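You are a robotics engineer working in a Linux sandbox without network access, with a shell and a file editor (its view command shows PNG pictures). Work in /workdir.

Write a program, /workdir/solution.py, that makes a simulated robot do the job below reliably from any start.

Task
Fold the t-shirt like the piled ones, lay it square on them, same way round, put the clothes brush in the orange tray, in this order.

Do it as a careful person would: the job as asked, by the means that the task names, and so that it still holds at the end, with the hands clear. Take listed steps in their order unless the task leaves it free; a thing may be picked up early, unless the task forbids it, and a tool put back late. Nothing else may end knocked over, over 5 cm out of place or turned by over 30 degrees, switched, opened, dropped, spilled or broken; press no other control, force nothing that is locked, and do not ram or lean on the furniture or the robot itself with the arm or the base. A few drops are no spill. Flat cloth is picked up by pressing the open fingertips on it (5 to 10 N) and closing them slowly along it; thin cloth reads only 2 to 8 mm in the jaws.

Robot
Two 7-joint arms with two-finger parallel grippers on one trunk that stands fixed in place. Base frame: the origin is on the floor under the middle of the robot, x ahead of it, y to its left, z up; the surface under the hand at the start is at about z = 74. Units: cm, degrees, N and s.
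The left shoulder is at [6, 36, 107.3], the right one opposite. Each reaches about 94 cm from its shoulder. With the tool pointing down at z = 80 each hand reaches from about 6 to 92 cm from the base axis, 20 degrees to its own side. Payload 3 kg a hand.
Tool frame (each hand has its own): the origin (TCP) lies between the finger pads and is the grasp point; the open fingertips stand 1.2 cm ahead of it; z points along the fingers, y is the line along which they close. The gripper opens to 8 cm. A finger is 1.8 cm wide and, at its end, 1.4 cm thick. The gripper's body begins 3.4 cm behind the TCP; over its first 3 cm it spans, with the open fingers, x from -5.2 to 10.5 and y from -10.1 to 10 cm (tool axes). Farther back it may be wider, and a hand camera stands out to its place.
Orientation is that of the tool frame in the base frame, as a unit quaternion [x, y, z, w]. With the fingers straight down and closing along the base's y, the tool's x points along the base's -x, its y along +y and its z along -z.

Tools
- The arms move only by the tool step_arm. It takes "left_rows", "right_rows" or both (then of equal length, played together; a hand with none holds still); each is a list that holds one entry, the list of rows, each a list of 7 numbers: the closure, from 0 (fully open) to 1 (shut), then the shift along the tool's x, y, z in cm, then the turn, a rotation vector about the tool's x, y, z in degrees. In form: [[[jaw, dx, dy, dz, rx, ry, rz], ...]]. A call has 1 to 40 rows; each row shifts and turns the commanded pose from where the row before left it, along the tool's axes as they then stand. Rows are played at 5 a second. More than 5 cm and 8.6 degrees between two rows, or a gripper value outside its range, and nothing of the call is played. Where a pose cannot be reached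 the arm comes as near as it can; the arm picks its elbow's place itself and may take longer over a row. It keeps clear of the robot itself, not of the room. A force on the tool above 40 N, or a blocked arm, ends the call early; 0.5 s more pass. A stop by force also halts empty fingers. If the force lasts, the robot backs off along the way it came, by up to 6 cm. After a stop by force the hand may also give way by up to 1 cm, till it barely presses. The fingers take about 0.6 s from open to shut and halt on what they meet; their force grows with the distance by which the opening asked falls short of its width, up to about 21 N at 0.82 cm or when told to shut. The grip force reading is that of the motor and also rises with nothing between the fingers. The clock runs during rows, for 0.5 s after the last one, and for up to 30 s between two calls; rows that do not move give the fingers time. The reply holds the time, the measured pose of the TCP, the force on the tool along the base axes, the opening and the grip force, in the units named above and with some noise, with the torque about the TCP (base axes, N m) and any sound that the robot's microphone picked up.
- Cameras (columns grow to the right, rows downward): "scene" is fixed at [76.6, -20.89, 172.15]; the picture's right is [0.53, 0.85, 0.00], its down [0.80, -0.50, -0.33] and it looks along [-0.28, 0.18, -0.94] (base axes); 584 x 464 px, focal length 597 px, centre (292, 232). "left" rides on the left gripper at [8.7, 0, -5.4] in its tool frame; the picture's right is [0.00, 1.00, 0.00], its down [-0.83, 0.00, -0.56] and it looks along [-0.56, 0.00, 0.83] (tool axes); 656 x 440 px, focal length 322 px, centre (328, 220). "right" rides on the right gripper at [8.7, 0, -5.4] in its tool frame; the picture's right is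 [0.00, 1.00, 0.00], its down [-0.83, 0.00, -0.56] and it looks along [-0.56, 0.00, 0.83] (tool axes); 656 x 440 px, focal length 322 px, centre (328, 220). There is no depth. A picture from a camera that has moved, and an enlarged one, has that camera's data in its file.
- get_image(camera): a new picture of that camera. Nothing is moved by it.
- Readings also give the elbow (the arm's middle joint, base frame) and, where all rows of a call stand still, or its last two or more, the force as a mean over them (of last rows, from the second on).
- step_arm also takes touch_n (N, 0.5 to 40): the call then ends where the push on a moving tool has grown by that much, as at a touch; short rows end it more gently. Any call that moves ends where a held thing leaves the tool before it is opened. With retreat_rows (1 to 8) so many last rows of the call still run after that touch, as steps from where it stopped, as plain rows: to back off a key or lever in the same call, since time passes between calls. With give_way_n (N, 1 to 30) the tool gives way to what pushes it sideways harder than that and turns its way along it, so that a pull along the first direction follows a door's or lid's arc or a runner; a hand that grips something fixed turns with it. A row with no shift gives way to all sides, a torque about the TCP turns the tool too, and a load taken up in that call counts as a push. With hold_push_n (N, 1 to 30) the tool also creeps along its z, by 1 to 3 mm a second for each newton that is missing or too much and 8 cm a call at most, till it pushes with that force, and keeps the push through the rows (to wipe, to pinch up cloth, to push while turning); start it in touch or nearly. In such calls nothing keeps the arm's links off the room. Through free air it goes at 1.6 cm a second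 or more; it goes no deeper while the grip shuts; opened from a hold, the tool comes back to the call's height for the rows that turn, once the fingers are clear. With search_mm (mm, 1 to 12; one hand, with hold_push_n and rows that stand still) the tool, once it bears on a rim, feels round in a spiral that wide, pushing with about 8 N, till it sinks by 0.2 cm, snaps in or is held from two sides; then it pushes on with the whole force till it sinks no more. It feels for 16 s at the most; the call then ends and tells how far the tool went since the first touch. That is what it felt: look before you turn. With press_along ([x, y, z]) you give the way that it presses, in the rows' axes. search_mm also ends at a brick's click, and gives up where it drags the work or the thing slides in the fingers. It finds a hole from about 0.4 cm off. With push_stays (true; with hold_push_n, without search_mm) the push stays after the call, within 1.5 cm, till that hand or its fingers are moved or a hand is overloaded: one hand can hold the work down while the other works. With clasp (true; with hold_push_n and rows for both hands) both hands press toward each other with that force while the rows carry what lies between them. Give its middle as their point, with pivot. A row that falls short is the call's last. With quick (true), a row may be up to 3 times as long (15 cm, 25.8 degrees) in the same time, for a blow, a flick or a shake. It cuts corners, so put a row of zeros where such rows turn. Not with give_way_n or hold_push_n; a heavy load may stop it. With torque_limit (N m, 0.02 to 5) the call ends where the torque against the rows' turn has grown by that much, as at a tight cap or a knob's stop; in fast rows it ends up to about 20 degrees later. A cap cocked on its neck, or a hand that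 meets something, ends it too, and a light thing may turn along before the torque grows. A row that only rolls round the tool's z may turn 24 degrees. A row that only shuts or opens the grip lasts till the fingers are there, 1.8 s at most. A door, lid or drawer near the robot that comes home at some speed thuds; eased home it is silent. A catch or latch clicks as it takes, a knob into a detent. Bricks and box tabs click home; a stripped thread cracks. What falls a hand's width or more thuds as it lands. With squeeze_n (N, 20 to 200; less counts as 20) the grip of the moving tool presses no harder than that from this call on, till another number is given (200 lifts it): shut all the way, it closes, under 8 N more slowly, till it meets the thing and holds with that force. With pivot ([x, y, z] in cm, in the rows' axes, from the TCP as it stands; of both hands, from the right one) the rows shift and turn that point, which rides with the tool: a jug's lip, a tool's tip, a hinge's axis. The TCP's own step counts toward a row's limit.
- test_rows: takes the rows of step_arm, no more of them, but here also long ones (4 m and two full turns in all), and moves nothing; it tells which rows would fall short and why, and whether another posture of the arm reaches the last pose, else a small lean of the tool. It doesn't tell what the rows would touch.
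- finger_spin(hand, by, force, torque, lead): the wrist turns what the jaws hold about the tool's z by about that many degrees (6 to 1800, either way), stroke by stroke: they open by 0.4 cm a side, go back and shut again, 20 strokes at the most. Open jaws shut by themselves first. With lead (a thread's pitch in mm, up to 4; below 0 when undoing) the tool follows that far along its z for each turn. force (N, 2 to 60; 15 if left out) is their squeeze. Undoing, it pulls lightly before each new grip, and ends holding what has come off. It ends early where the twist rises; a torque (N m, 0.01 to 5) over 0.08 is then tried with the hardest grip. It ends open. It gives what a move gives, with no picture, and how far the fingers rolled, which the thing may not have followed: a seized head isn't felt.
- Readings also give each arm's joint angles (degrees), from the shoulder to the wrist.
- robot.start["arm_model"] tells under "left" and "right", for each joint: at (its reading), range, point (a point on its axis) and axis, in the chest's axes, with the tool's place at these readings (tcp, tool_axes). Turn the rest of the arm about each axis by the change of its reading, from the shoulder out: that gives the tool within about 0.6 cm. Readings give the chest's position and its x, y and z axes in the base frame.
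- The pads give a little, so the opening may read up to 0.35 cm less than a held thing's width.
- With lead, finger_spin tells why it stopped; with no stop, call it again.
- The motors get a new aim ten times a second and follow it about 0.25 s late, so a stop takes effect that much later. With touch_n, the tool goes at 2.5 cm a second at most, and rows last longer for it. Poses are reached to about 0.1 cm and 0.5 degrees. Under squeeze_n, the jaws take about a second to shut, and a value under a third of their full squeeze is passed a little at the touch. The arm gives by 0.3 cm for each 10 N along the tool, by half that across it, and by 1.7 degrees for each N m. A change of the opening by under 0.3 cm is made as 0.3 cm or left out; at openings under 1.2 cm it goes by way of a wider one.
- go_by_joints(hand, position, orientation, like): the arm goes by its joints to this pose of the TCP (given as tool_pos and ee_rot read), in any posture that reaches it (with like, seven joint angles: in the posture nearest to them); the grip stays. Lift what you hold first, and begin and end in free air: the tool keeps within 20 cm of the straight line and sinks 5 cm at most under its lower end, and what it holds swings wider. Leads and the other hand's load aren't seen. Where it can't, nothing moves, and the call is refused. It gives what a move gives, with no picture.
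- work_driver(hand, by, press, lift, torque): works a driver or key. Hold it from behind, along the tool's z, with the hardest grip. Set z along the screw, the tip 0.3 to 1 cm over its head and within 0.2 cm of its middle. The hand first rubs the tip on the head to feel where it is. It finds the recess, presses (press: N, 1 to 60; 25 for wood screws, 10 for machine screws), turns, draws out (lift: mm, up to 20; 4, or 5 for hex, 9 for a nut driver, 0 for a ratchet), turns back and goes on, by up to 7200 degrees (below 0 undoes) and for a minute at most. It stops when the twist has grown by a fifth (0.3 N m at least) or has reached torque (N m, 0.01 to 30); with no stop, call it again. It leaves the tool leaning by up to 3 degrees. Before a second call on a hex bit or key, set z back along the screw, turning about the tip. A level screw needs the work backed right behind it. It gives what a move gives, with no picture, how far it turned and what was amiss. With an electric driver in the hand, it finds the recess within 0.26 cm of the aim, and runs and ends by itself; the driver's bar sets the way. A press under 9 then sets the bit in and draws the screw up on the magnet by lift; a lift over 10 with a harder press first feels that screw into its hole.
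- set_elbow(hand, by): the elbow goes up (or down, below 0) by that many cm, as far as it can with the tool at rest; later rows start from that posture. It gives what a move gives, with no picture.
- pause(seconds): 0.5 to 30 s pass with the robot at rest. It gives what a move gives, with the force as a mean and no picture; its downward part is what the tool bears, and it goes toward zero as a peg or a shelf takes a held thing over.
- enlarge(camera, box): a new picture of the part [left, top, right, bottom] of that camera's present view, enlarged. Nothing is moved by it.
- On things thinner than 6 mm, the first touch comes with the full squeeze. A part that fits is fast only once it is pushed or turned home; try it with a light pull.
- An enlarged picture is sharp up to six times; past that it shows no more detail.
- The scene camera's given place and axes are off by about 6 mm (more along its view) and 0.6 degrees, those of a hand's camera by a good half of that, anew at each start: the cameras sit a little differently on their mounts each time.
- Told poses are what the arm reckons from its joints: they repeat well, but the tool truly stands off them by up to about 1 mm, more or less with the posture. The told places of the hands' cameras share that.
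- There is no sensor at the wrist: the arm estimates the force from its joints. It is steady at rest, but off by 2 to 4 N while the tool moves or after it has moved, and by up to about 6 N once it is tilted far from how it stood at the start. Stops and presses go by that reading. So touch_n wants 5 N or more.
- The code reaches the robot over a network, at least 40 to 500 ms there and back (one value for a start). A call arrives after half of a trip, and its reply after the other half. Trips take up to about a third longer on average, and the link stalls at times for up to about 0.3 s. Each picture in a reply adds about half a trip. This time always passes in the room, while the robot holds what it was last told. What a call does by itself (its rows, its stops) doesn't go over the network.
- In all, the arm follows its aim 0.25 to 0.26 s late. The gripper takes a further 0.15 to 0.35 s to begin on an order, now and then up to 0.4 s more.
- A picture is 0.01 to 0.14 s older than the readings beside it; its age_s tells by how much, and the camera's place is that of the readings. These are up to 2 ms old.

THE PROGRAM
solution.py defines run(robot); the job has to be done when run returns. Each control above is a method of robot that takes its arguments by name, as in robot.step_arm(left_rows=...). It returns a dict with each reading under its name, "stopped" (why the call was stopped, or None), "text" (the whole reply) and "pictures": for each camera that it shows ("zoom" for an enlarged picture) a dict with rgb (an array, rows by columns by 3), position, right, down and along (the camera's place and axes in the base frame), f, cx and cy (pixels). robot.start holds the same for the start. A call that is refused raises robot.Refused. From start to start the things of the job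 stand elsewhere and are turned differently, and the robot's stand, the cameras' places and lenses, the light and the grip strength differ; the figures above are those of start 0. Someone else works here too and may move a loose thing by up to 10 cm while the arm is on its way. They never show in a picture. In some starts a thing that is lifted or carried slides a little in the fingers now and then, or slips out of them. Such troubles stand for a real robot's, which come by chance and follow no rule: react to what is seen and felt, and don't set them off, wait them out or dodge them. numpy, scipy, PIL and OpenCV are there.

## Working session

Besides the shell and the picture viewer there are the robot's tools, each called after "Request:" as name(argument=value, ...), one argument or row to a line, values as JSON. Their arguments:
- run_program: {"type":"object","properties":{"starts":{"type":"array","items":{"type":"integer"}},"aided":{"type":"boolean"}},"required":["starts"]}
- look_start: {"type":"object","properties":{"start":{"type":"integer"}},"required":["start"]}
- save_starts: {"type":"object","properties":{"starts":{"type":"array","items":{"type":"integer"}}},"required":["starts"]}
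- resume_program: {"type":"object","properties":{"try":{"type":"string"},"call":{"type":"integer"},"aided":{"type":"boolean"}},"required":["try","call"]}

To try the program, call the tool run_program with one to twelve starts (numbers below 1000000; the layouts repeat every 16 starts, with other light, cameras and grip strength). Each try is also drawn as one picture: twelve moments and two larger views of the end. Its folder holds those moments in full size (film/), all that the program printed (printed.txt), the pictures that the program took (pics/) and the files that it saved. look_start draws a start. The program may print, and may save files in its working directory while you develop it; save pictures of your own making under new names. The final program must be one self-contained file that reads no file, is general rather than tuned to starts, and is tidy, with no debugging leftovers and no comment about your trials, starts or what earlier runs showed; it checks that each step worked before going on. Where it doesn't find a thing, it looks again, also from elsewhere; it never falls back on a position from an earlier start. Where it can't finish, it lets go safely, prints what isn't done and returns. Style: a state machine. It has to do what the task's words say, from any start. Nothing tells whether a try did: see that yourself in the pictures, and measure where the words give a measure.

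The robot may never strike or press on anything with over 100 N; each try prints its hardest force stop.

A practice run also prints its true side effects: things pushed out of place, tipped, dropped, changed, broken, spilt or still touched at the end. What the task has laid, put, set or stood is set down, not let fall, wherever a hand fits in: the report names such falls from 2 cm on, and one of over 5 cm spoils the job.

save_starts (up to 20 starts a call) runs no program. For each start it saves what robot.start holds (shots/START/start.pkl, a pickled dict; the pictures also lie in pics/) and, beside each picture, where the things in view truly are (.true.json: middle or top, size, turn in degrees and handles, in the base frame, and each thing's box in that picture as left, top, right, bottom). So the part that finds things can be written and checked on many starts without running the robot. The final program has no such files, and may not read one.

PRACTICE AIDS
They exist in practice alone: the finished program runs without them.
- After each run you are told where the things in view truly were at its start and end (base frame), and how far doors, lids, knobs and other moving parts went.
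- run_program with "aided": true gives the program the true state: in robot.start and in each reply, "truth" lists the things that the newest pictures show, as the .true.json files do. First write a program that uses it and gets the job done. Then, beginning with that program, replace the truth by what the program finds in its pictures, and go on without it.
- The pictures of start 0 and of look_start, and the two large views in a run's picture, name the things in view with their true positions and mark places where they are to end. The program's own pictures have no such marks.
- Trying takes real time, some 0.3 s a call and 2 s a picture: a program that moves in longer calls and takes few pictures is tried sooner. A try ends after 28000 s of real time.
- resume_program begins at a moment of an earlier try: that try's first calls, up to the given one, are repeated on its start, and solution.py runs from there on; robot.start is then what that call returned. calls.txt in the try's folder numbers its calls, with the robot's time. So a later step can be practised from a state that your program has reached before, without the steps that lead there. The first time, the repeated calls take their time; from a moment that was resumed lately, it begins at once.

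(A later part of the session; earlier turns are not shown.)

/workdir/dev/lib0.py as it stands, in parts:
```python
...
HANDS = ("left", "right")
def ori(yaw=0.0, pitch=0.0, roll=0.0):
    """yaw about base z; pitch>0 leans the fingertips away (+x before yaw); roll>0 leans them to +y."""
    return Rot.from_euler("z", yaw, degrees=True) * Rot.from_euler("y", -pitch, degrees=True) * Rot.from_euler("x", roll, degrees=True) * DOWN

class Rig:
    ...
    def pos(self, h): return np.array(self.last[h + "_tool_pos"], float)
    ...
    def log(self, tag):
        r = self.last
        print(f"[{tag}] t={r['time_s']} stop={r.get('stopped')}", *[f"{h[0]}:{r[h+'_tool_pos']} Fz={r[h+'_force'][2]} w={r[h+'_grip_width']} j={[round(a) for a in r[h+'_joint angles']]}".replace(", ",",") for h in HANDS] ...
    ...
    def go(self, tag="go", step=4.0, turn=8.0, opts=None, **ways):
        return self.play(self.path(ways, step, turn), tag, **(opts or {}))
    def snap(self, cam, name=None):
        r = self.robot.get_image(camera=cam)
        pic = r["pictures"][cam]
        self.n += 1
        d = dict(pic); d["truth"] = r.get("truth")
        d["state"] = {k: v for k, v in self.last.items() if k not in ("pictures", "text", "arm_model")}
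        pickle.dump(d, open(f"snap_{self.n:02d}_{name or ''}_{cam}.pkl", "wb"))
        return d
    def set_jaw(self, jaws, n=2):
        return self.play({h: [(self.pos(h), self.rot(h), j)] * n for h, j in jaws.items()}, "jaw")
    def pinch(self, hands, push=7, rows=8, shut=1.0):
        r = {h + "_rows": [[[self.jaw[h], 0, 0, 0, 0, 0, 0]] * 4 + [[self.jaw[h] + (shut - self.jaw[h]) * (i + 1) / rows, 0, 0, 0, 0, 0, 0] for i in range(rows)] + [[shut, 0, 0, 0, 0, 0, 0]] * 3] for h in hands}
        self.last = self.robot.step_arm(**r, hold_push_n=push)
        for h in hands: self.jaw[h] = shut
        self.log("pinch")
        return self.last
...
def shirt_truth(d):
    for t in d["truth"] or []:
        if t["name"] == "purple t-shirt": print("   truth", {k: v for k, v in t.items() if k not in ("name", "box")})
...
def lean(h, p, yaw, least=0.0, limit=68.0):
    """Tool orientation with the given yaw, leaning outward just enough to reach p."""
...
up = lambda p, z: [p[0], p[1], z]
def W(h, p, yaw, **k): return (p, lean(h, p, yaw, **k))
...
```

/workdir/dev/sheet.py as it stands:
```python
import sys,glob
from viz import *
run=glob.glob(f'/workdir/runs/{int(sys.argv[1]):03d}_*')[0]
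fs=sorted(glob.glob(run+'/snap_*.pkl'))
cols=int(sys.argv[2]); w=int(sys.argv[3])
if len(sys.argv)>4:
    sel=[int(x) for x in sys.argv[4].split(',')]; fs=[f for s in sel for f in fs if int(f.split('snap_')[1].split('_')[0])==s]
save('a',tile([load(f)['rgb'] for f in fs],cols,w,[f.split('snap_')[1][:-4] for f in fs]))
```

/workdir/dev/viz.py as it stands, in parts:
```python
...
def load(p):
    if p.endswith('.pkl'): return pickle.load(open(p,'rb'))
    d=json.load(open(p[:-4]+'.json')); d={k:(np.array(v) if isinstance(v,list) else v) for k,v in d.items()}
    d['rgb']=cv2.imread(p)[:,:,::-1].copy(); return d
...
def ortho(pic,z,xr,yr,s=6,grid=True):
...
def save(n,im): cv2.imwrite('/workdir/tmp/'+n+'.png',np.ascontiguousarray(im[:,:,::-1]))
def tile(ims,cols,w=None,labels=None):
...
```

Request:
run_program(
  starts=[9],
  aided=true,
)

```text
start 9: the program ran to its end; ended at 16 s after 10 calls; force stops 0; side effects: crew pile was pushed out of place; picture: runs/021_start9/film.png
truly, at the start (base frame, cm): purple t-shirt middle [56.8, -19.4, 75.1], its own corners (two of the hem, then the upper outer ends) [[55.0, -5.6, 77.4], [86.7, -15.1, 74.2], [47.6, 11.1, 74.1], [57.4, -52.8, 74.1]], the middle of its top edge [35.2, -25.2, 74.2], 53% lying open; clothes brush middle [55.2, 24.8, 75.8], turned 75.0 degrees; crew tray top [72.0, 25.0, 74.4], turned -90.0 degrees; orange tray middle [72.0, 25.0, 75.7], turned -90.0 degrees
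truly, at the end (base frame, cm): purple t-shirt middle [56.8, -19.4, 75.1], its own corners (two of the hem, then the upper outer ends) [[55.0, -5.6, 77.4], [86.7, -15.1, 74.2], [47.6, 11.1, 74.1], [57.4, -52.8, 74.1]], the middle of its top edge [35.2, -25.2, 74.2], 53% lying open; clothes brush middle [55.2, 24.8, 75.8], turned 75.0 degrees; crew tray top [72.0, 25.0, 74.4], turned -90.0 degrees; folded purple t-shirt middle [60.5, -79.4, 78.9], turned -75.0 degrees; folded purple t-shirt middle [60.4, -78.8, 76.9], turned -74.0 degrees; folded purple t-shirt middle [59.8, -79.0, 75.0], turned -77.0 degrees; orange tray middle [72.0, 25.0, 75.7], turned -90.0 degrees
(3s) [go] t=4.1 stop=None l:[50.23,20.0,106.22] Fz=-2.0 w=8.01 j=[14,-13,6,134,1,58,19] r:[44.91,-56.67,76.31] Fz=0.3 w=8.01 j=[-10,25,-16,141,-101,21,-25]
(6s) [go] t=6.0 stop=None l:[50.24,19.98,106.2] Fz=-2.0 w=8.01 j=[14,-12,6,134,2,58,19] r:[45.37,-59.16,76.26] Fz=0.9 w=8.01 j=[-12,26,-17,138,-102,19,-27]
push [-1.4, 2.2, 0.9]
(9s) [go] t=7.4 stop=None l:[50.24,19.98,106.2] Fz=-2.1 w=8.01 j=[14,-12,6,134,2,58,19] r:[45.83,-61.55,76.27] Fz=-0.1 w=8.01 j=[-14,28,-18,136,-102,17,-28]
push [-1.1, 2.4, -0.1]
(11s) [go] t=8.8 stop=None l:[50.24,19.98,106.2] Fz=-2.1 w=8.01 j=[14,-12,6,134,2,58,19] r:[46.22,-64.06,76.28] Fz=0.4 w=7.99 j=[-16,29,-19,133,-102,15,-30]
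push [-2.0, 2.1, 0.4]
(12s) [go] t=10.3 stop=None l:[50.24,19.98,106.2] Fz=-1.3 w=8.01 j=[14,-12,6,134,2,58,19] r:[46.71,-66.52,76.38] Fz=0.3 w=8.01 j=[-17,31,-20,130,-102,14,-33]
push [-1.8, 0.9, 0.3]
(19s) [go] t=15.7 stop=None l:[50.25,19.94,106.19] Fz=-0.3 w=8.01 j=[14,-12,6,134,2,58,19] r:[56.04,-71.87,99.93] Fz=-0.1 w=8.01 j=[-19,16,-18,109,6,56,-40]
   pile [60.5, -79.4, 78.9] -75.0 0
   pile [60.4, -78.8, 76.9] -74.0 0
   pile [59.8, -79.0, 75.0] -77.0 0
```

```bash
cd /workdir; cat runs/021_start9/printed.txt | sed 's/l:.*r:/r:/'
```

```text
(3s) [go] t=4.1 stop=None r:[44.91,-56.67,76.31] Fz=0.3 w=8.01 j=[-10,25,-16,141,-101,21,-25]
(6s) [go] t=6.0 stop=None r:[45.37,-59.16,76.26] Fz=0.9 w=8.01 j=[-12,26,-17,138,-102,19,-27]
push [-1.4, 2.2, 0.9]
(9s) [go] t=7.4 stop=None r:[45.83,-61.55,76.27] Fz=-0.1 w=8.01 j=[-14,28,-18,136,-102,17,-28]
push [-1.1, 2.4, -0.1]
(11s) [go] t=8.8 stop=None r:[46.22,-64.06,76.28] Fz=0.4 w=7.99 j=[-16,29,-19,133,-102,15,-30]
push [-2.0, 2.1, 0.4]
(12s) [go] t=10.3 stop=None r:[46.71,-66.52,76.38] Fz=0.3 w=8.01 j=[-17,31,-20,130,-102,14,-33]
push [-1.8, 0.9, 0.3]
(19s) [go] t=15.7 stop=None r:[56.04,-71.87,99.93] Fz=-0.1 w=8.01 j=[-19,16,-18,109,6,56,-40]
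   pile [60.5, -79.4, 78.9] -75.0 0
   pile [60.4, -78.8, 76.9] -74.0 0
   pile [59.8, -79.0, 75.0] -77.0 0
```

```bash
cd /workdir; cat > dev/e16.py <<'EOF'
def run(robot):
    g = Rig(robot)
    def pair(pts):
        return dict(left=[W("left", [x, -7.9, z], -90, least=p) for x, z, p in pts], right=[W("right", [x, -33.4, z], 90, least=p) for x, z, p in pts])
    g.go(step=2.5, **pair([(67, 113, 0), (68, 112, 0), (66, 107, 0), (60, 100, 0), (48, 88, 0), (39, 80, 0), (36, 77.8, 0)]))
    g.snap("scene")
    g.set_jaw({"left": 0.5, "right": 0.5}, 1)
    g.go(step=5, turn=8.5, left=[([35, -8, 88], None), ([45, 30, 110], ori(0, -10))], right=[([35, -33.5, 88], None), ([48, -26, 115], ori(0, -20))])
    shirt_truth(g.snap("right")); g.snap("scene")
EOF
cat dev/lib0.py dev/e16.py > solution.py
```

```text
(no output)
```

Request:
resume_program(
  try="017_start9",
  call=26,
  aided=true,
)

```text
start 9: the program ran to its end; ended at 99 s after 6 calls; force stops 0; side effects: none; picture: runs/022_start9/film.png
truly, at the start (base frame, cm): purple t-shirt middle [56.8, -19.4, 75.1], its own corners (two of the hem, then the upper outer ends) [[55.0, -5.6, 77.4], [86.7, -15.1, 74.2], [47.6, 11.1, 74.1], [57.4, -52.8, 74.1]], the middle of its top edge [35.2, -25.2, 74.2], 53% lying open; clothes brush middle [55.2, 24.8, 75.8], turned 75.0 degrees; crew tray top [72.0, 25.0, 74.4], turned -90.0 degrees; orange tray middle [72.0, 25.0, 75.7], turned -90.0 degrees
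truly, at the end (base frame, cm): purple t-shirt middle [51.3, -19.7, 75.5], its own corners (two of the hem, then the upper outer ends) [[61.9, -3.3, 74.2], [61.3, -35.1, 75.4], [57.2, -28.0, 74.5], [61.4, -9.4, 74.3]], the middle of its top edge [69.4, -22.8, 74.2], 35% lying open; clothes brush middle [55.2, 24.8, 75.8], turned 75.0 degrees; crew tray top [72.0, 25.0, 74.4], turned -90.0 degrees; orange tray middle [72.0, 25.0, 75.7], turned -90.0 degrees
(190s) [go] t=91.7 stop=None l:[36.06,-7.74,77.72] Fz=0.4 w=0.24 j=[20,35,32,127,-40,28,-7] r:[36.04,-33.16,77.85] Fz=1.6 w=0.62 j=[21,11,-5,168,41,2,-114]
(207s) [jaw] t=93.6 stop=None l:[36.06,-7.73,77.73] Fz=0.1 w=4.05 j=[20,35,32,127,-40,28,-7] r:[36.04,-33.16,77.85] Fz=1.4 w=4.03 j=[21,11,-5,168,41,2,-114]
(218s) [go] t=97.9 stop=None l:[44.98,30.05,110.02] Fz=-0.3 w=4.05 j=[-24,-25,28,135,12,78,-3] r:[47.88,-26.0,115.06] Fz=1.1 w=4.03 j=[37,-11,-23,116,1,94,14]
   truth {'centre': [51.3, -19.7, 75.5], 'corners': [[66.1, -0.8, 75.0], [36.2, -5.4, 75.2], [35.4, -34.5, 74.6], [65.0, -39.3, 74.7]], 'top_z': 79.2, 'own_corners': [[61.9, -3.3, 74.2], [61.3, -35.1, 75.4], [57.2, -28.0, 74.5], [61.4, -9.4, 74.3]], 'lies_open': 0.35, 'neck': [69.4, -22.8, 74.2]}
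```

View /workdir/runs/022_start9/film.png

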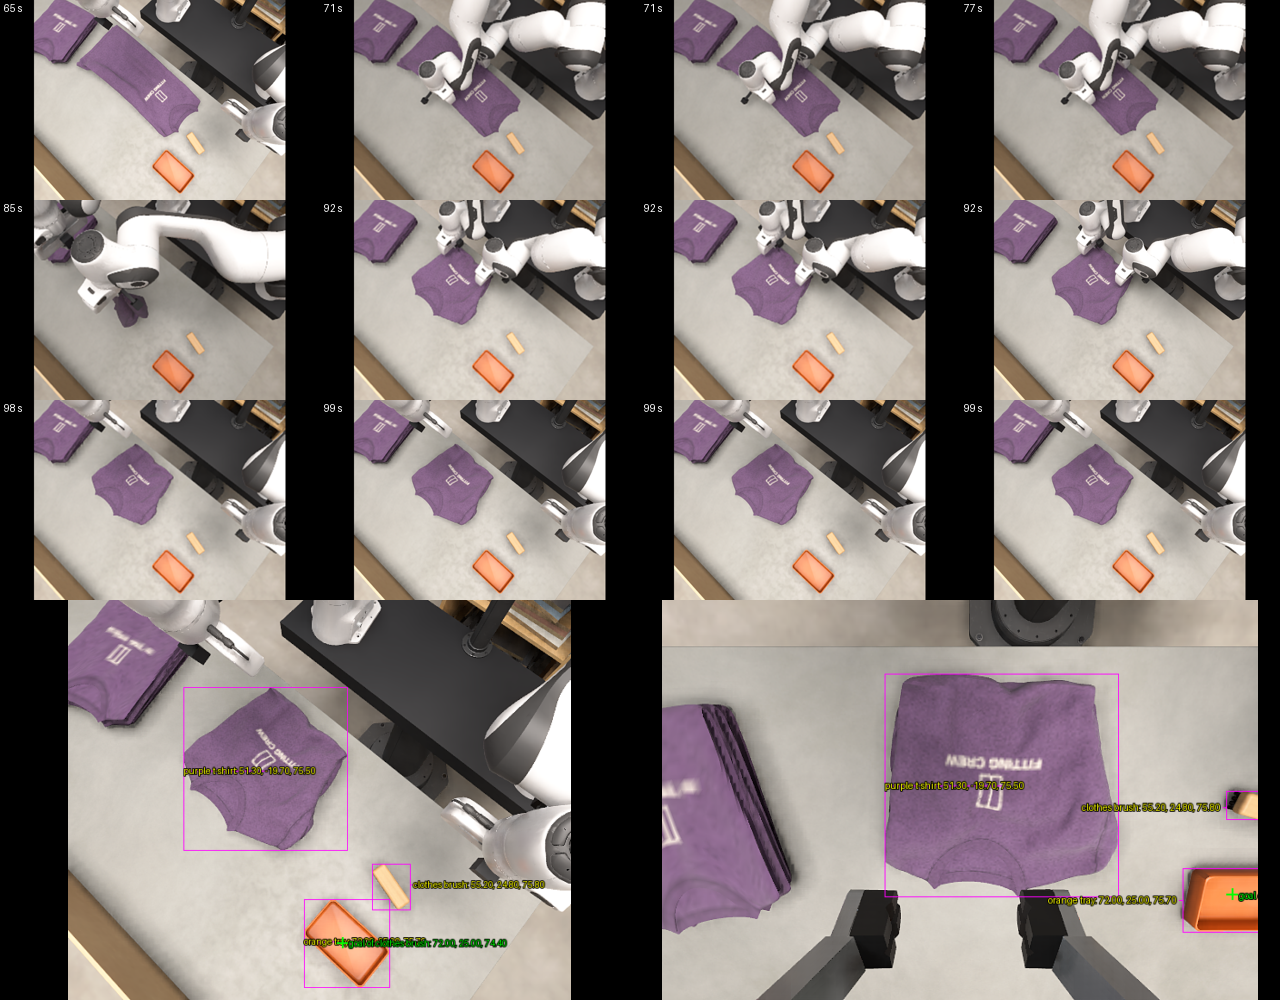

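```bash
cd /workdir; tail -8 runs/022_start9/calls.txt; cat > dev/e17.py <<'EOF'
def run(robot):
    g = Rig(robot)
    P = np.array([37.6, -20.3, 0])
    g.jaw["right"] = 0.0
    g.go(step=5, turn=8.5, right=[(up(P, 90), ori(90)), (up(P, 76.2), None)])
    g.pinch(["right"])
    g.go(step=3, right=[(up(P + [2, 0, 0], 84), None)])
    g.snap("scene")
    g.go(step=3, right=[(up(P + [14, -3, 0], 104), None), ([58, -35, 120], None)])
    g.snap("scene"); shirt_truth(g.snap("right"))
    a = 11; n = np.array([math.cos(math.radians(a)), math.sin(math.radians(a)), 0]); C = np.array([58.2, -72.1, 0])
    way = [W("right", up(C + n * s, z), 90 + a) for s, z in ((0, 120), (14, 119), (14, 115), (6, 106), (-5, 95), (-14, 86.5), (-17, 83))]
    g.go(step=3, right=way)
    g.snap("scene")
    g.set_jaw({"right": 0.5}, 1)
    g.go(step=5, turn=8.5, right=[(up(g.pos("right"), 94), None), ([50, -72, 118], ori(0, -15))])
    shirt_truth(g.snap("right")); g.snap("scene")
EOF
cat dev/lib0.py dev/e17.py > solution.py
```

```text
25 77.7 s test_rows
26 85.4 s step_arm
27 91.7 s step_arm
28 92.0 s get_image
29 93.6 s step_arm
30 97.9 s step_arm
31 98.2 s get_image
32 98.7 s get_image
```

Request:
resume_program(
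  try="022_start9",
  call=32,
  aided=true,
)

```text
start 9: the program ran to its end; ended at 128 s after 13 calls; force stops 0; side effects: none; picture: runs/023_start9/film.png
truly, at the start (base frame, cm): purple t-shirt middle [56.8, -19.4, 75.1], its own corners (two of the hem, then the upper outer ends) [[55.0, -5.6, 77.4], [86.7, -15.1, 74.2], [47.6, 11.1, 74.1], [57.4, -52.8, 74.1]], the middle of its top edge [35.2, -25.2, 74.2], 53% lying open; clothes brush middle [55.2, 24.8, 75.8], turned 75.0 degrees; crew tray top [72.0, 25.0, 74.4], turned -90.0 degrees; orange tray middle [72.0, 25.0, 75.7], turned -90.0 degrees
truly, at the end (base frame, cm): purple t-shirt middle [58.2, -71.8, 81.9], its own corners (two of the hem, then the upper outer ends) [[69.2, -64.8, 80.0], [68.9, -76.3, 80.0], [69.9, -73.9, 80.3], [68.9, -60.7, 80.9]], the middle of its top edge [71.4, -74.4, 81.4], 23% lying open; clothes brush middle [55.2, 24.8, 75.8], turned 75.0 degrees; crew tray top [72.0, 25.0, 74.4], turned -90.0 degrees; folded purple t-shirt middle [58.2, -72.1, 78.9], turned -79.0 degrees; folded purple t-shirt middle [58.2, -71.6, 76.9], turned -78.0 degrees; folded purple t-shirt middle [57.8, -72.2, 75.0], turned -80.0 degrees; orange tray middle [72.0, 25.0, 75.7], turned -90.0 degrees
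(165s) [go] t=102.6 stop=None l:[44.99,30.01,110.04] Fz=-1.1 w=4.05 j=[-24,-25,28,135,12,78,-3] r:[37.72,-20.41,76.2] Fz=1.4 w=8.01 j=[42,18,-7,159,37,4,-91]
(199s) [pinch] t=106.4 stop=None l:[45.02,30.01,110.01] Fz=-2.3 w=4.05 j=[-24,-25,28,135,12,78,-3] r:[37.78,-20.35,75.61] Fz=5.9 w=0.46 j=[39,20,-4,159,38,2,-93]
(214s) [go] t=107.8 stop=None l:[45.03,30.03,110.0] Fz=-1.1 w=4.05 j=[-24,-25,28,135,12,78,-3] r:[39.65,-20.29,83.76] Fz=-0.9 w=0.46 j=[62,2,-36,162,3,17,-67]
(256s) [go] t=112.2 stop=None l:[45.03,30.01,110.0] Fz=0.1 w=4.05 j=[-24,-25,28,135,12,78,-3] r:[58.05,-34.95,119.95] Fz=-2.2 w=0.46 j=[51,-12,-46,108,-8,79,-82]
   truth {'centre': [58.0, -35.2, 100.2], 'corners': [[63.1, -23.7, 86.9], [56.7, -22.8, 88.3], [50.8, -41.9, 112.2], [65.7, -46.2, 89.3]], 'top_z': 121.5, 'own_corners': [[55.9, -29.1, 82.3], [54.1, -41.3, 85.2], [57.6, -39.0, 87.5], [58.1, -27.4, 84.2]], 'lies_open': 0.1, 'neck': [62.7, -38.1, 87.7]}
(339s) [go] t=121.6 stop=None l:[45.02,30.02,110.01] Fz=-1.1 w=4.05 j=[-24,-25,28,135,12,78,-3] r:[41.26,-75.33,83.06] Fz=1.5 w=0.46 j=[6,34,-51,129,46,37,-180]
(360s) [jaw] t=123.5 stop=None l:[45.03,30.0,110.01] Fz=-0.8 w=4.05 j=[-24,-25,28,135,12,78,-3] r:[41.29,-75.35,83.04] Fz=1.2 w=3.96 j=[6,34,-51,129,45,38,-180]
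(372s) [go] t=127.3 stop=None l:[45.04,30.02,110.0] Fz=0.5 w=4.05 j=[-24,-25,28,135,12,78,-3] r:[50.0,-71.97,117.94] Fz=-0.1 w=3.96 j=[28,44,-93,87,31,101,-64]
   truth {'centre': [58.2, -71.8, 81.9], 'corners': [[73.3, -82.7, 81.4], [69.3, -54.6, 80.1], [40.0, -70.9, 82.1], [42.5, -81.0, 81.3]], 'top_z': 86.1, 'own_corners': [[69.2, -64.8, 80.0], [68.9, -76.3, 80.0], [69.9, -73.9, 80.3], [68.9, -60.7, 80.9]], 'lies_open': 0.23, 'neck': [71.4, -74.4, 81.4]}
```

View /workdir/runs/023_start9/film.png

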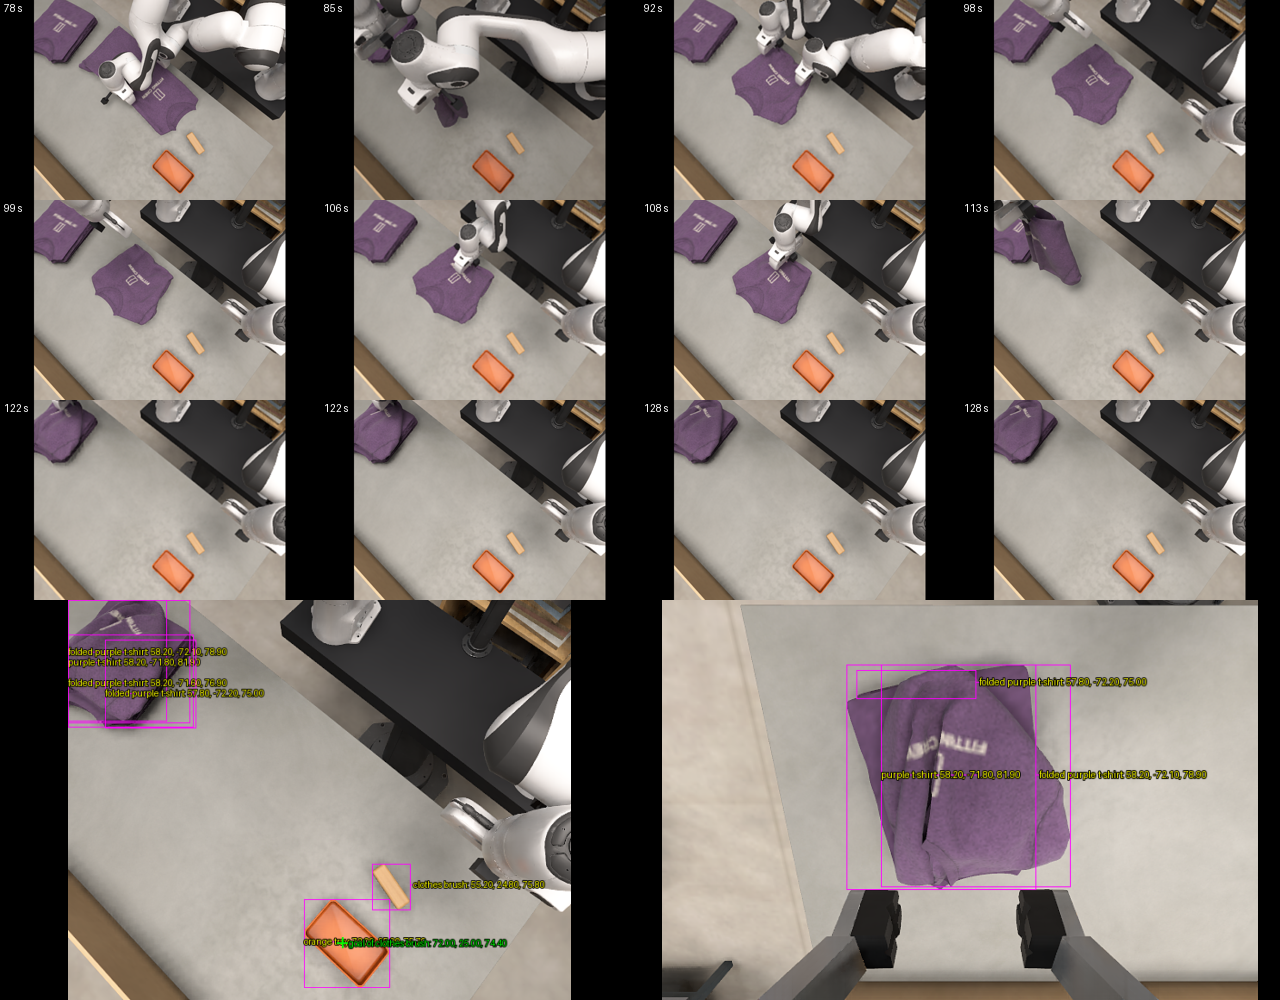

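```bash
cd /workdir/dev; python -c "
from viz import *
d=load('/workdir/runs/022_start9/snap_02__right.pkl')
a=ortho(d,75.2,(25,80),(-50,10),10)
e=load('/workdir/runs/023_start9/snap_01__scene.pkl')
b=cv2.resize(e['rgb'][60:330,120:460],None,fx=2,fy=2,interpolation=cv2.INTER_CUBIC)
import glob
print(glob.glob('/workdir/runs/005_start0/*.pkl'), glob.glob('/workdir/runs/003_start9/*.pkl'))
c=ortho(load('/workdir/runs/003_start9/snap_02__right.pkl'),74.5,(25,100),(-62,22),7.3)
save('a',tile([a,b,c],3))
"
```

```text
['/workdir/runs/005_start0/snap_01__right.pkl'] ['/workdir/runs/003_start9/snap_05__scene.pkl', '/workdir/runs/003_start9/snap_04__right.pkl', '/workdir/runs/003_start9/snap_03__left.pkl', '/workdir/runs/003_start9/snap_02__right.pkl', '/workdir/runs/003_start9/snap_01__left.pkl', '/workdir/runs/003_start9/snap_06__right.pkl', '/workdir/runs/003_start9/snap_07__right.pkl']
```

View /workdir/tmp/a.png

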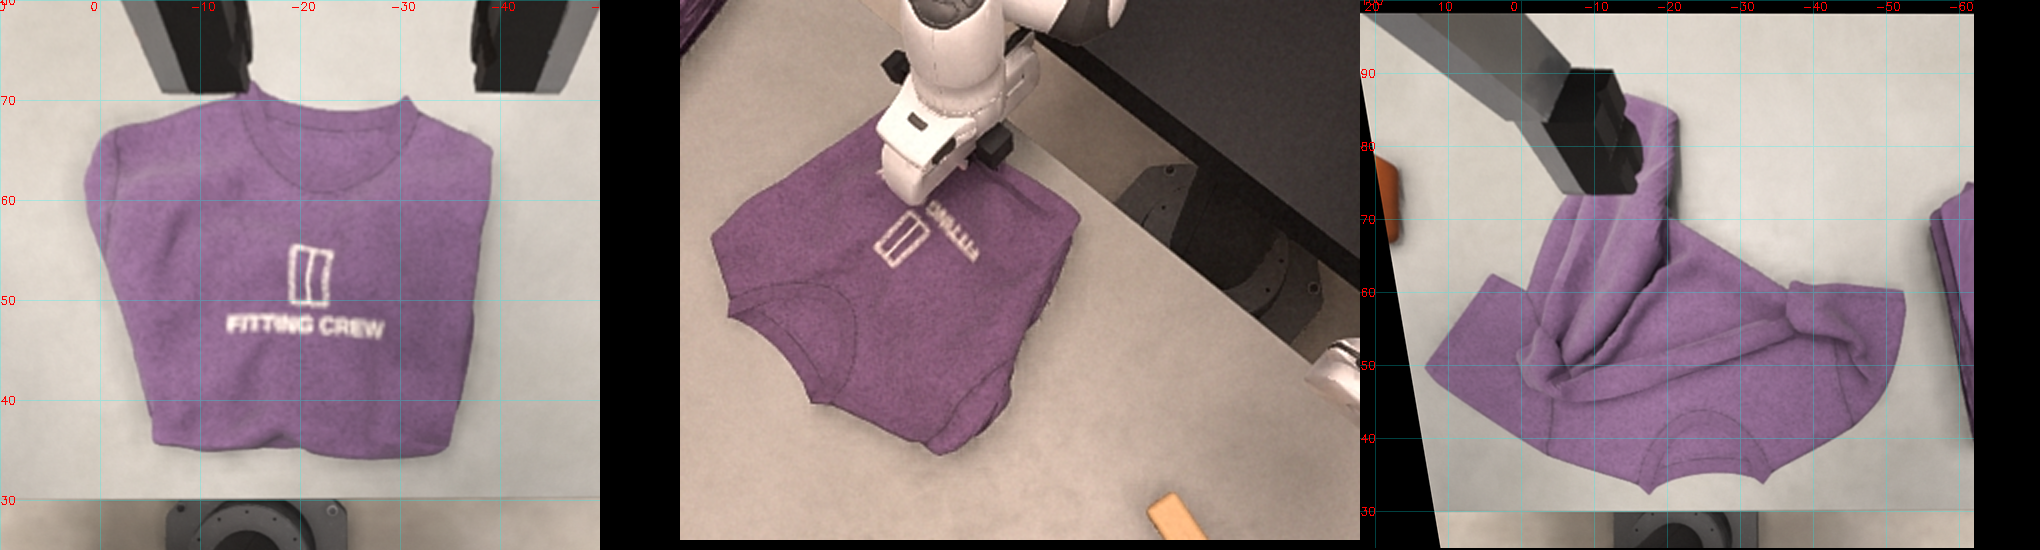

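```bash
cd /workdir; cat > dev/e18.py <<'EOF'
def run(robot):
    g = Rig(robot)
    L, R = np.array([55.0, -3.8, 0]), np.array([55.0, -34.4, 0])
    g.jaw = {"left": 0.0, "right": 0.0}
    g.go(step=5, turn=8.5, left=[(up(L, 88), ori(0)), (up(L, 75.9), None)], right=[(up(R, 88), ori(0, 0, 5)), (up(R, 76.0), None)])
    g.snap("left"); g.snap("right")
    g.pinch(HANDS)
    g.snap("left"); g.snap("right")
    g.go(step=3, left=[(up(L + [0, 1, 0], 82), None), (up(L + [-4, 2, 0], 104), None)], right=[(up(R + [0, -1, 0], 82), ori(0)), (up(R + [-4, -2, 0], 104), None)])
    g.last = robot.pause(seconds=1.0); g.log("hold")
    g.snap("scene"); shirt_truth(g.snap("right")); g.snap("left")
EOF
cat dev/lib0.py dev/e18.py > solution.py
```

```text
(no output)
```

Request:
resume_program(
  try="022_start9",
  call=32,
  aided=true,
)

```text
start 9: the program ran to its end; ended at 115 s after 11 calls; force stops 0; side effects: crew tee is still touched; picture: runs/024_start9/film.png
truly, at the start (base frame, cm): purple t-shirt middle [56.8, -19.4, 75.1], its own corners (two of the hem, then the upper outer ends) [[55.0, -5.6, 77.4], [86.7, -15.1, 74.2], [47.6, 11.1, 74.1], [57.4, -52.8, 74.1]], the middle of its top edge [35.2, -25.2, 74.2], 53% lying open; clothes brush middle [55.2, 24.8, 75.8], turned 75.0 degrees; crew tray top [72.0, 25.0, 74.4], turned -90.0 degrees; orange tray middle [72.0, 25.0, 75.7], turned -90.0 degrees
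truly, at the end (base frame, cm): purple t-shirt middle [49.4, -19.5, 98.4], its own corners (two of the hem, then the upper outer ends) [[55.5, 0.9, 97.7], [56.4, -36.5, 101.8], [53.3, -29.3, 100.9], [55.8, -7.2, 99.2]], the middle of its top edge [59.2, -22.4, 95.1], 21% lying open; clothes brush middle [55.2, 24.8, 75.8], turned 75.0 degrees; crew tray top [72.0, 25.0, 74.4], turned -90.0 degrees; folded purple t-shirt middle [58.3, -72.1, 78.9], turned -79.0 degrees; orange tray middle [72.0, 25.0, 75.7], turned -90.0 degrees
(10s) [go] t=102.1 stop=None l:[54.99,-3.9,76.18] Fz=3.3 w=7.99 j=[11,47,29,105,-36,37,61] r:[55.18,-34.46,76.05] Fz=1.3 w=8.01 j=[23,30,-17,134,39,21,-30]
(74s) [pinch] t=107.4 stop=None l:[54.96,-4.28,76.18] Fz=6.3 w=1.01 j=[12,48,29,104,-36,36,61] r:[55.22,-34.03,75.96] Fz=8.9 w=1.1 j=[22,30,-16,134,40,21,-30]
(128s) [go] t=111.4 stop=None l:[51.0,-2.67,103.57] Fz=-1.9 w=1.03 j=[-4,13,47,112,-11,59,47] r:[51.0,-35.89,103.59] Fz=-0.7 w=1.06 j=[39,-18,-38,140,-12,56,10]
(143s) [hold] t=113.3 stop=None l:[50.98,-2.67,103.59] Fz=-1.6 w=1.03 j=[-4,13,47,112,-11,59,47] r:[50.98,-35.88,103.6] Fz=-0.3 w=1.06 j=[39,-18,-38,140,-12,56,10]
   truth {'centre': [49.4, -19.5, 98.4], 'corners': [[57.6, -39.2, 98.9], [58.6, 0.7, 99.8], [38.9, -5.5, 90.1], [40.4, -35.1, 88.8]], 'top_z': 106.5, 'own_corners': [[55.5, 0.9, 97.7], [56.4, -36.5, 101.8], [53.3, -29.3, 100.9], [55.8, -7.2, 99.2]], 'lies_open': 0.21, 'neck': [59.2, -22.4, 95.1]}
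```

```bash
cd /workdir/dev; python sheet.py 24 4 500
```

```text
(no output)
```

View /workdir/tmp/a.png

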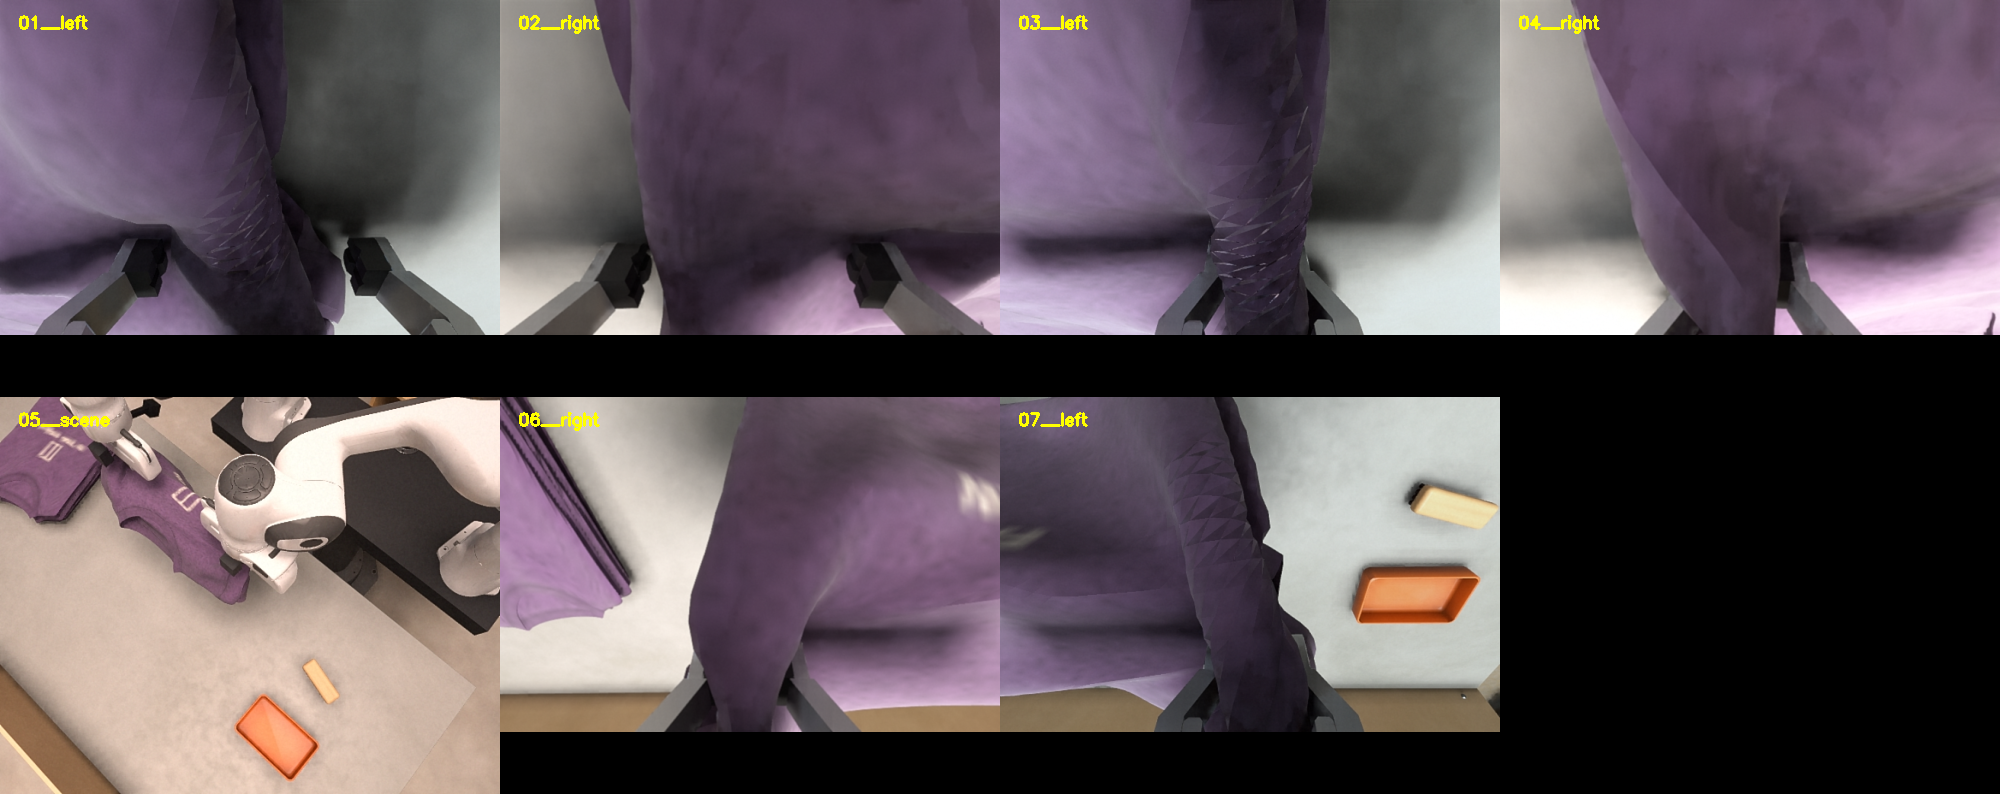

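```bash
cd /workdir; cat > dev/e19.py <<'EOF'
def run(robot):
    g = Rig(robot)
    R = np.array([51.5, -34.0, 0])
    g.jaw = {"left": 0.0, "right": 0.0}
    g.go(step=5, turn=8.5, right=[(up(R, 88), ori(0, 0, 3)), (up(R, 76.0), None)])
    g.pinch(["right"])
    g.go(step=2.5, right=[([52.5, -40, 79], ori(0)), ([54, -50, 85], ori(5)), ([55, -56, 86], ori(8))])
    g.snap("scene"); g.snap("right")
    g.go(step=2.5, right=[([56.5, -64, 84.5], ori(11)), ([58, -71, 83.5], ori(11))])
    g.snap("scene")
    g.go(step=2.5, right=[([60.6, -84.5, 83.2], lean("right", [60.6, -84.5, 83.2], 11))])
    g.snap("scene")
    g.set_jaw({"right": 0.3}, 1)
    g.go(step=5, turn=8.5, right=[(up(g.pos("right"), 94), None), ([50, -72, 118], ori(0, -15))])
    shirt_truth(g.snap("right")); g.snap("scene")
EOF
cat dev/lib0.py dev/e19.py > solution.py
```

```text
(no output)
```

Request:
resume_program(
  try="022_start9",
  call=32,
  aided=true,
)

```text
start 9: the program ran to its end; ended at 120 s after 13 calls; force stops 0; side effects: none; picture: runs/025_start9/film.png
truly, at the start (base frame, cm): purple t-shirt middle [56.8, -19.4, 75.1], its own corners (two of the hem, then the upper outer ends) [[55.0, -5.6, 77.4], [86.7, -15.1, 74.2], [47.6, 11.1, 74.1], [57.4, -52.8, 74.1]], the middle of its top edge [35.2, -25.2, 74.2], 53% lying open; clothes brush middle [55.2, 24.8, 75.8], turned 75.0 degrees; crew tray top [72.0, 25.0, 74.4], turned -90.0 degrees; orange tray middle [72.0, 25.0, 75.7], turned -90.0 degrees
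truly, at the end (base frame, cm): purple t-shirt middle [57.5, -70.6, 81.2], its own corners (two of the hem, then the upper outer ends) [[64.6, -53.4, 74.2], [67.6, -80.0, 80.8], [64.2, -77.6, 80.6], [62.7, -58.9, 79.7]], the middle of its top edge [71.6, -67.2, 80.0], 26% lying open; clothes brush middle [55.2, 24.8, 75.8], turned 75.0 degrees; crew tray top [72.0, 25.0, 74.4], turned -90.0 degrees; folded purple t-shirt middle [59.0, -75.7, 78.9], turned -79.0 degrees; folded purple t-shirt middle [58.2, -71.6, 76.9], turned -78.0 degrees; folded purple t-shirt middle [57.8, -72.3, 75.0], turned -80.0 degrees; orange tray middle [72.0, 25.0, 75.7], turned -90.0 degrees
(9s) [go] t=101.5 stop=None l:[44.99,29.99,110.04] Fz=-0.2 w=4.05 j=[-24,-25,28,135,12,78,-3] r:[51.61,-34.09,76.15] Fz=2.4 w=8.01 j=[24,26,-16,141,38,17,-28]
(46s) [pinch] t=105.0 stop=None l:[45.01,30.01,110.01] Fz=-0.2 w=4.05 j=[-24,-25,28,135,12,78,-3] r:[51.67,-33.94,75.97] Fz=8.6 w=1.28 j=[23,27,-16,141,39,16,-28]
(87s) [go] t=108.0 stop=None l:[45.02,29.98,110.01] Fz=-0.9 w=4.05 j=[-24,-25,28,135,12,78,-3] r:[55.02,-56.06,85.72] Fz=0.8 w=1.12 j=[13,21,-34,131,21,33,-45]
(129s) [go] t=111.2 stop=None l:[45.01,30.02,110.0] Fz=0.7 w=4.05 j=[-24,-25,28,135,12,78,-3] r:[57.99,-70.97,83.62] Fz=1.8 w=1.14 j=[-7,36,-29,109,26,41,-61]
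(163s) [go] t=113.7 stop=None l:[45.01,30.02,110.01] Fz=0.4 w=4.05 j=[-24,-25,28,135,12,78,-3] r:[60.69,-84.46,83.25] Fz=0.1 w=1.14 j=[-22,53,-27,79,26,54,-66]
(185s) [jaw] t=115.8 stop=None l:[45.02,29.99,110.01] Fz=0.4 w=4.05 j=[-24,-25,28,135,12,78,-3] r:[60.67,-84.55,83.09] Fz=0.5 w=5.59 j=[-22,53,-27,79,27,54,-66]
(199s) [go] t=119.2 stop=None l:[45.02,30.0,110.01] Fz=0.1 w=4.05 j=[-24,-25,28,135,12,78,-3] r:[50.16,-71.92,118.0] Fz=0.0 w=5.59 j=[0,12,-40,88,-2,94,-41]
   truth {'centre': [57.5, -70.6, 81.2], 'corners': [[74.8, -75.3, 82.0], [62.9, -50.7, 76.8], [41.3, -59.8, 80.5], [55.3, -87.1, 83.0]], 'top_z': 86.7, 'own_corners': [[64.6, -53.4, 74.2], [67.6, -80.0, 80.8], [64.2, -77.6, 80.6], [62.7, -58.9, 79.7]], 'lies_open': 0.26, 'neck': [71.6, -67.2, 80.0]}
```

```bash
cd /workdir/dev; python sheet.py 25 3 620
```

```text
(no output)
```

View /workdir/tmp/a.png

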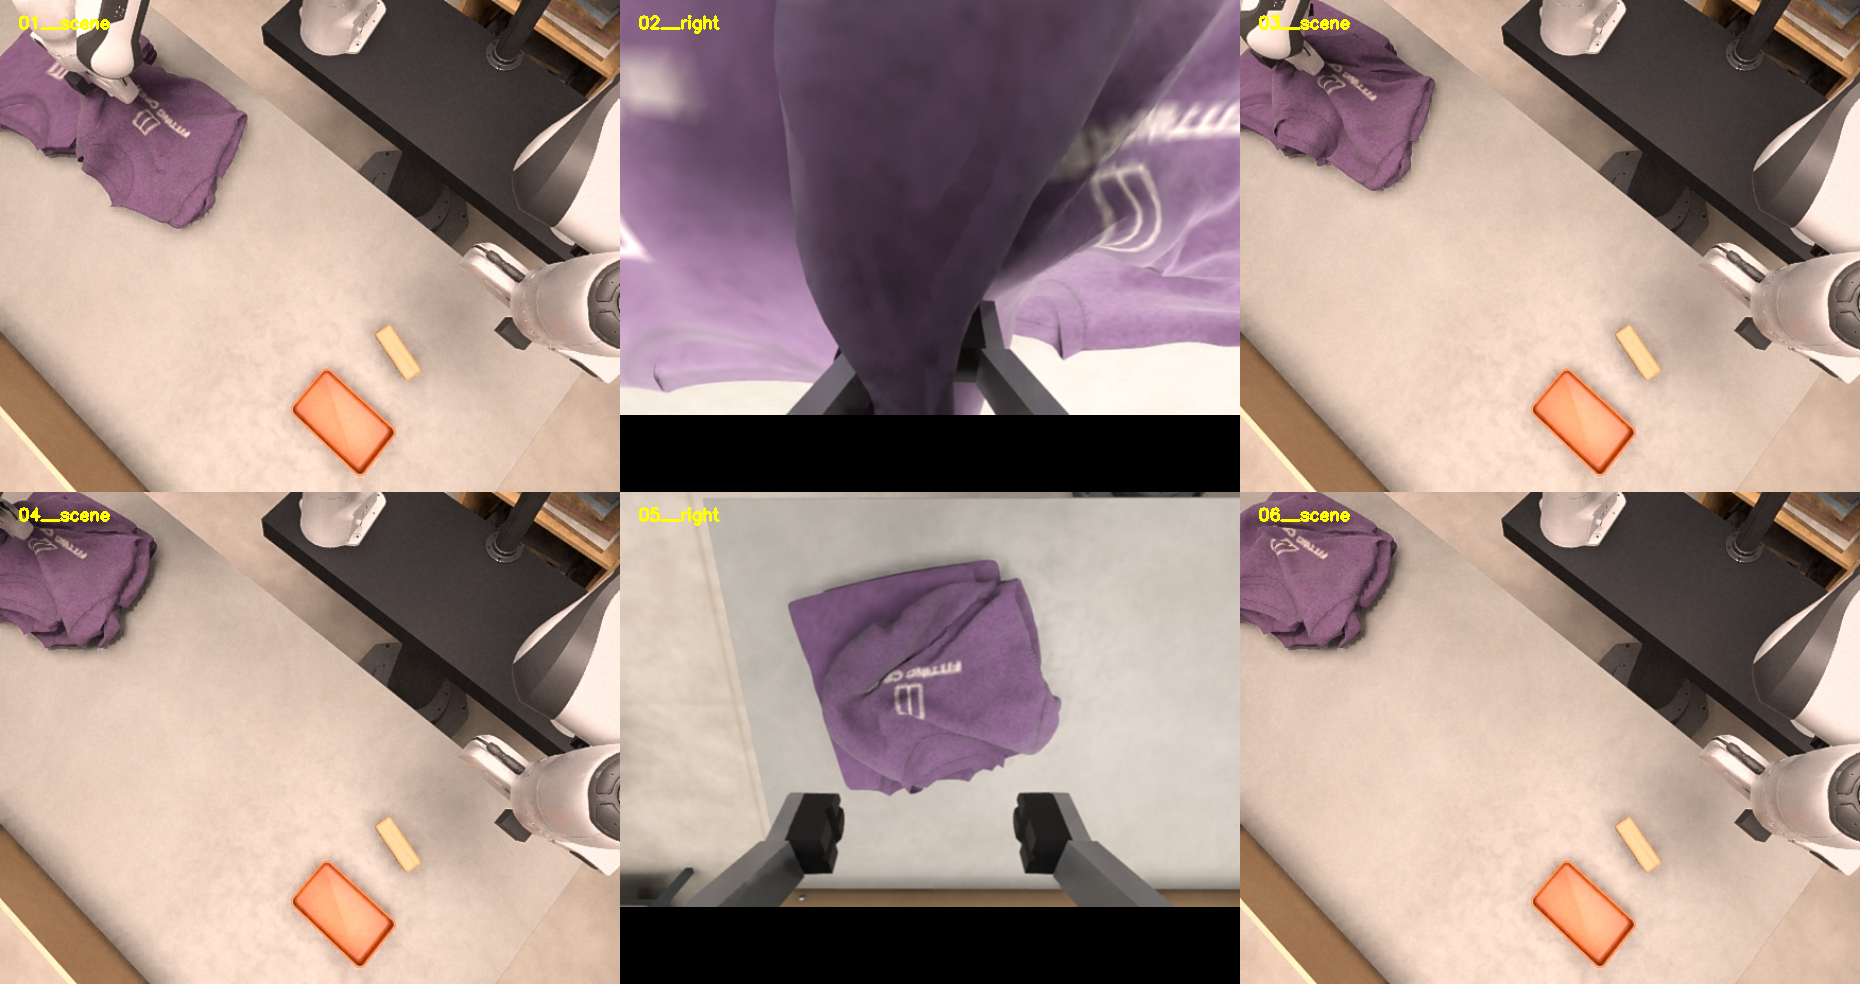

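```bash
cd /workdir; python - <<'EOF'
import pickle,json,glob
for s in range(16):
    T={}
    for f in sorted(glob.glob(f'shots/{s}/**/*.true.json',recursive=True)):
        for t in json.load(open(f))['things']:
            k=t['name']
            if k in T and 'fold' in k and T[k]['centre'][2]>t['centre'][2]: continue
            T[k]=t
    for f in glob.glob(f'runs/005_start{s}/*.pkl'):
        for t in pickle.load(open(f,'rb')).get('truth') or []:
            if 'fold' in t['name'] and t['centre'][2]>78: T[t['name']]=t
    tr=T.get('orange tray',{}).get('centre'); p=T.get('folded purple t-shirt'); b=T.get('clothes brush'); sh=T['purple t-shirt']
    print(s,'tray',tr and tr[:2],'edge',tr and tr[0]-42,'pile',p and (p['centre'][:2],p['yaw']+90),'brush',b and (b['centre'][:2],b['yaw']),'neck',sh['neck'][:2],'hem',[c[:2] for c in sh['own_corners'][:2]])
EOF
```

```text
0 tray [77.0, 10.0] edge 35.0 pile None brush ([58.6, 3.2], 172.0) neck [42.0, -39.3] hem [[61.9, -19.8], [93.6, -29.3]]
1 tray [62.0, 25.0] edge 20.0 pile ([48.8, -72.3], 12.0) brush ([41.1, 28.7], 164.0) neck [26.4, -23.4] hem [[46.2, -3.7], [77.9, -13.1]]
2 tray None edge None pile None brush ([63.0, 28.0], -25.0) neck [40.2, -25.2] hem [[60.0, -5.6], [91.7, -15.1]]
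3 tray [77.0, 15.0] edge 35.0 pile ([57.0, -80.9], -7.0) brush ([47.3, 12.5], -86.0) neck [41.5, -34.2] hem [[61.2, -14.4], [93.0, -23.7]]
4 tray [72.0, 20.0] edge 30.0 pile ([54.1, -77.3], 1.0) brush ([48.0, 19.1], 22.0) neck [33.6, -28.7] hem [[53.7, -9.2], [85.3, -19.0]]
5 tray [67.0, 25.0] edge 25.0 pile None brush ([55.6, 33.0], 79.0) neck [30.2, -25.2] hem [[50.1, -5.6], [81.7, -15.1]]
6 tray [72.0, 15.0] edge 30.0 pile None brush ([46.6, 9.2], -176.0) neck [35.2, -35.2] hem [[55.0, -15.6], [86.7, -25.1]]
7 tray [77.0, 20.0] edge 35.0 pile None brush ([60.7, 17.6], -176.0) neck [40.2, -30.2] hem [[60.1, -10.6], [91.7, -20.1]]
8 tray [72.0, 15.0] edge 30.0 pile ([56.4, -82.3], 3.0) brush ([41.2, 13.8], -49.0) neck [33.9, -33.5] hem [[53.8, -14.0], [85.5, -23.6]]
9 tray [72.0, 25.0] edge 30.0 pile None brush ([55.2, 24.8], 75.0) neck [35.2, -25.2] hem [[55.0, -5.6], [86.7, -15.1]]
10 tray [67.0, 30.0] edge 25.0 pile None brush ([53.4, 28.4], 71.0) neck [30.2, -20.2] hem [[50.1, -0.6], [81.7, -10.1]]
11 tray [62.0, 20.0] edge 20.0 pile None brush ([38.0, 24.7], 9.0) neck [25.2, -30.2] hem [[45.0, -10.6], [76.7, -20.1]]
12 tray [67.0, 10.0] edge 25.0 pile None brush ([38.6, 11.5], -23.0) neck [30.2, -40.2] hem [[50.1, -20.6], [81.7, -30.1]]
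13 tray [62.0, 30.0] edge 20.0 pile ([42.8, -68.1], -15.0) brush ([28.9, 25.3], -168.0) neck [25.2, -20.2] hem [[45.1, -0.6], [76.7, -10.1]]
14 tray [77.0, 20.0] edge 35.0 pile None brush ([47.9, 17.1], -75.0) neck [40.2, -30.2] hem [[60.0, -10.6], [91.7, -20.1]]
15 tray [77.0, 15.0] edge 35.0 pile ([59.6, -77.7], 1.0) brush ([56.6, 5.9], -3.0) neck [40.9, -33.5] hem [[60.8, -14.0], [92.5, -23.6]]
```

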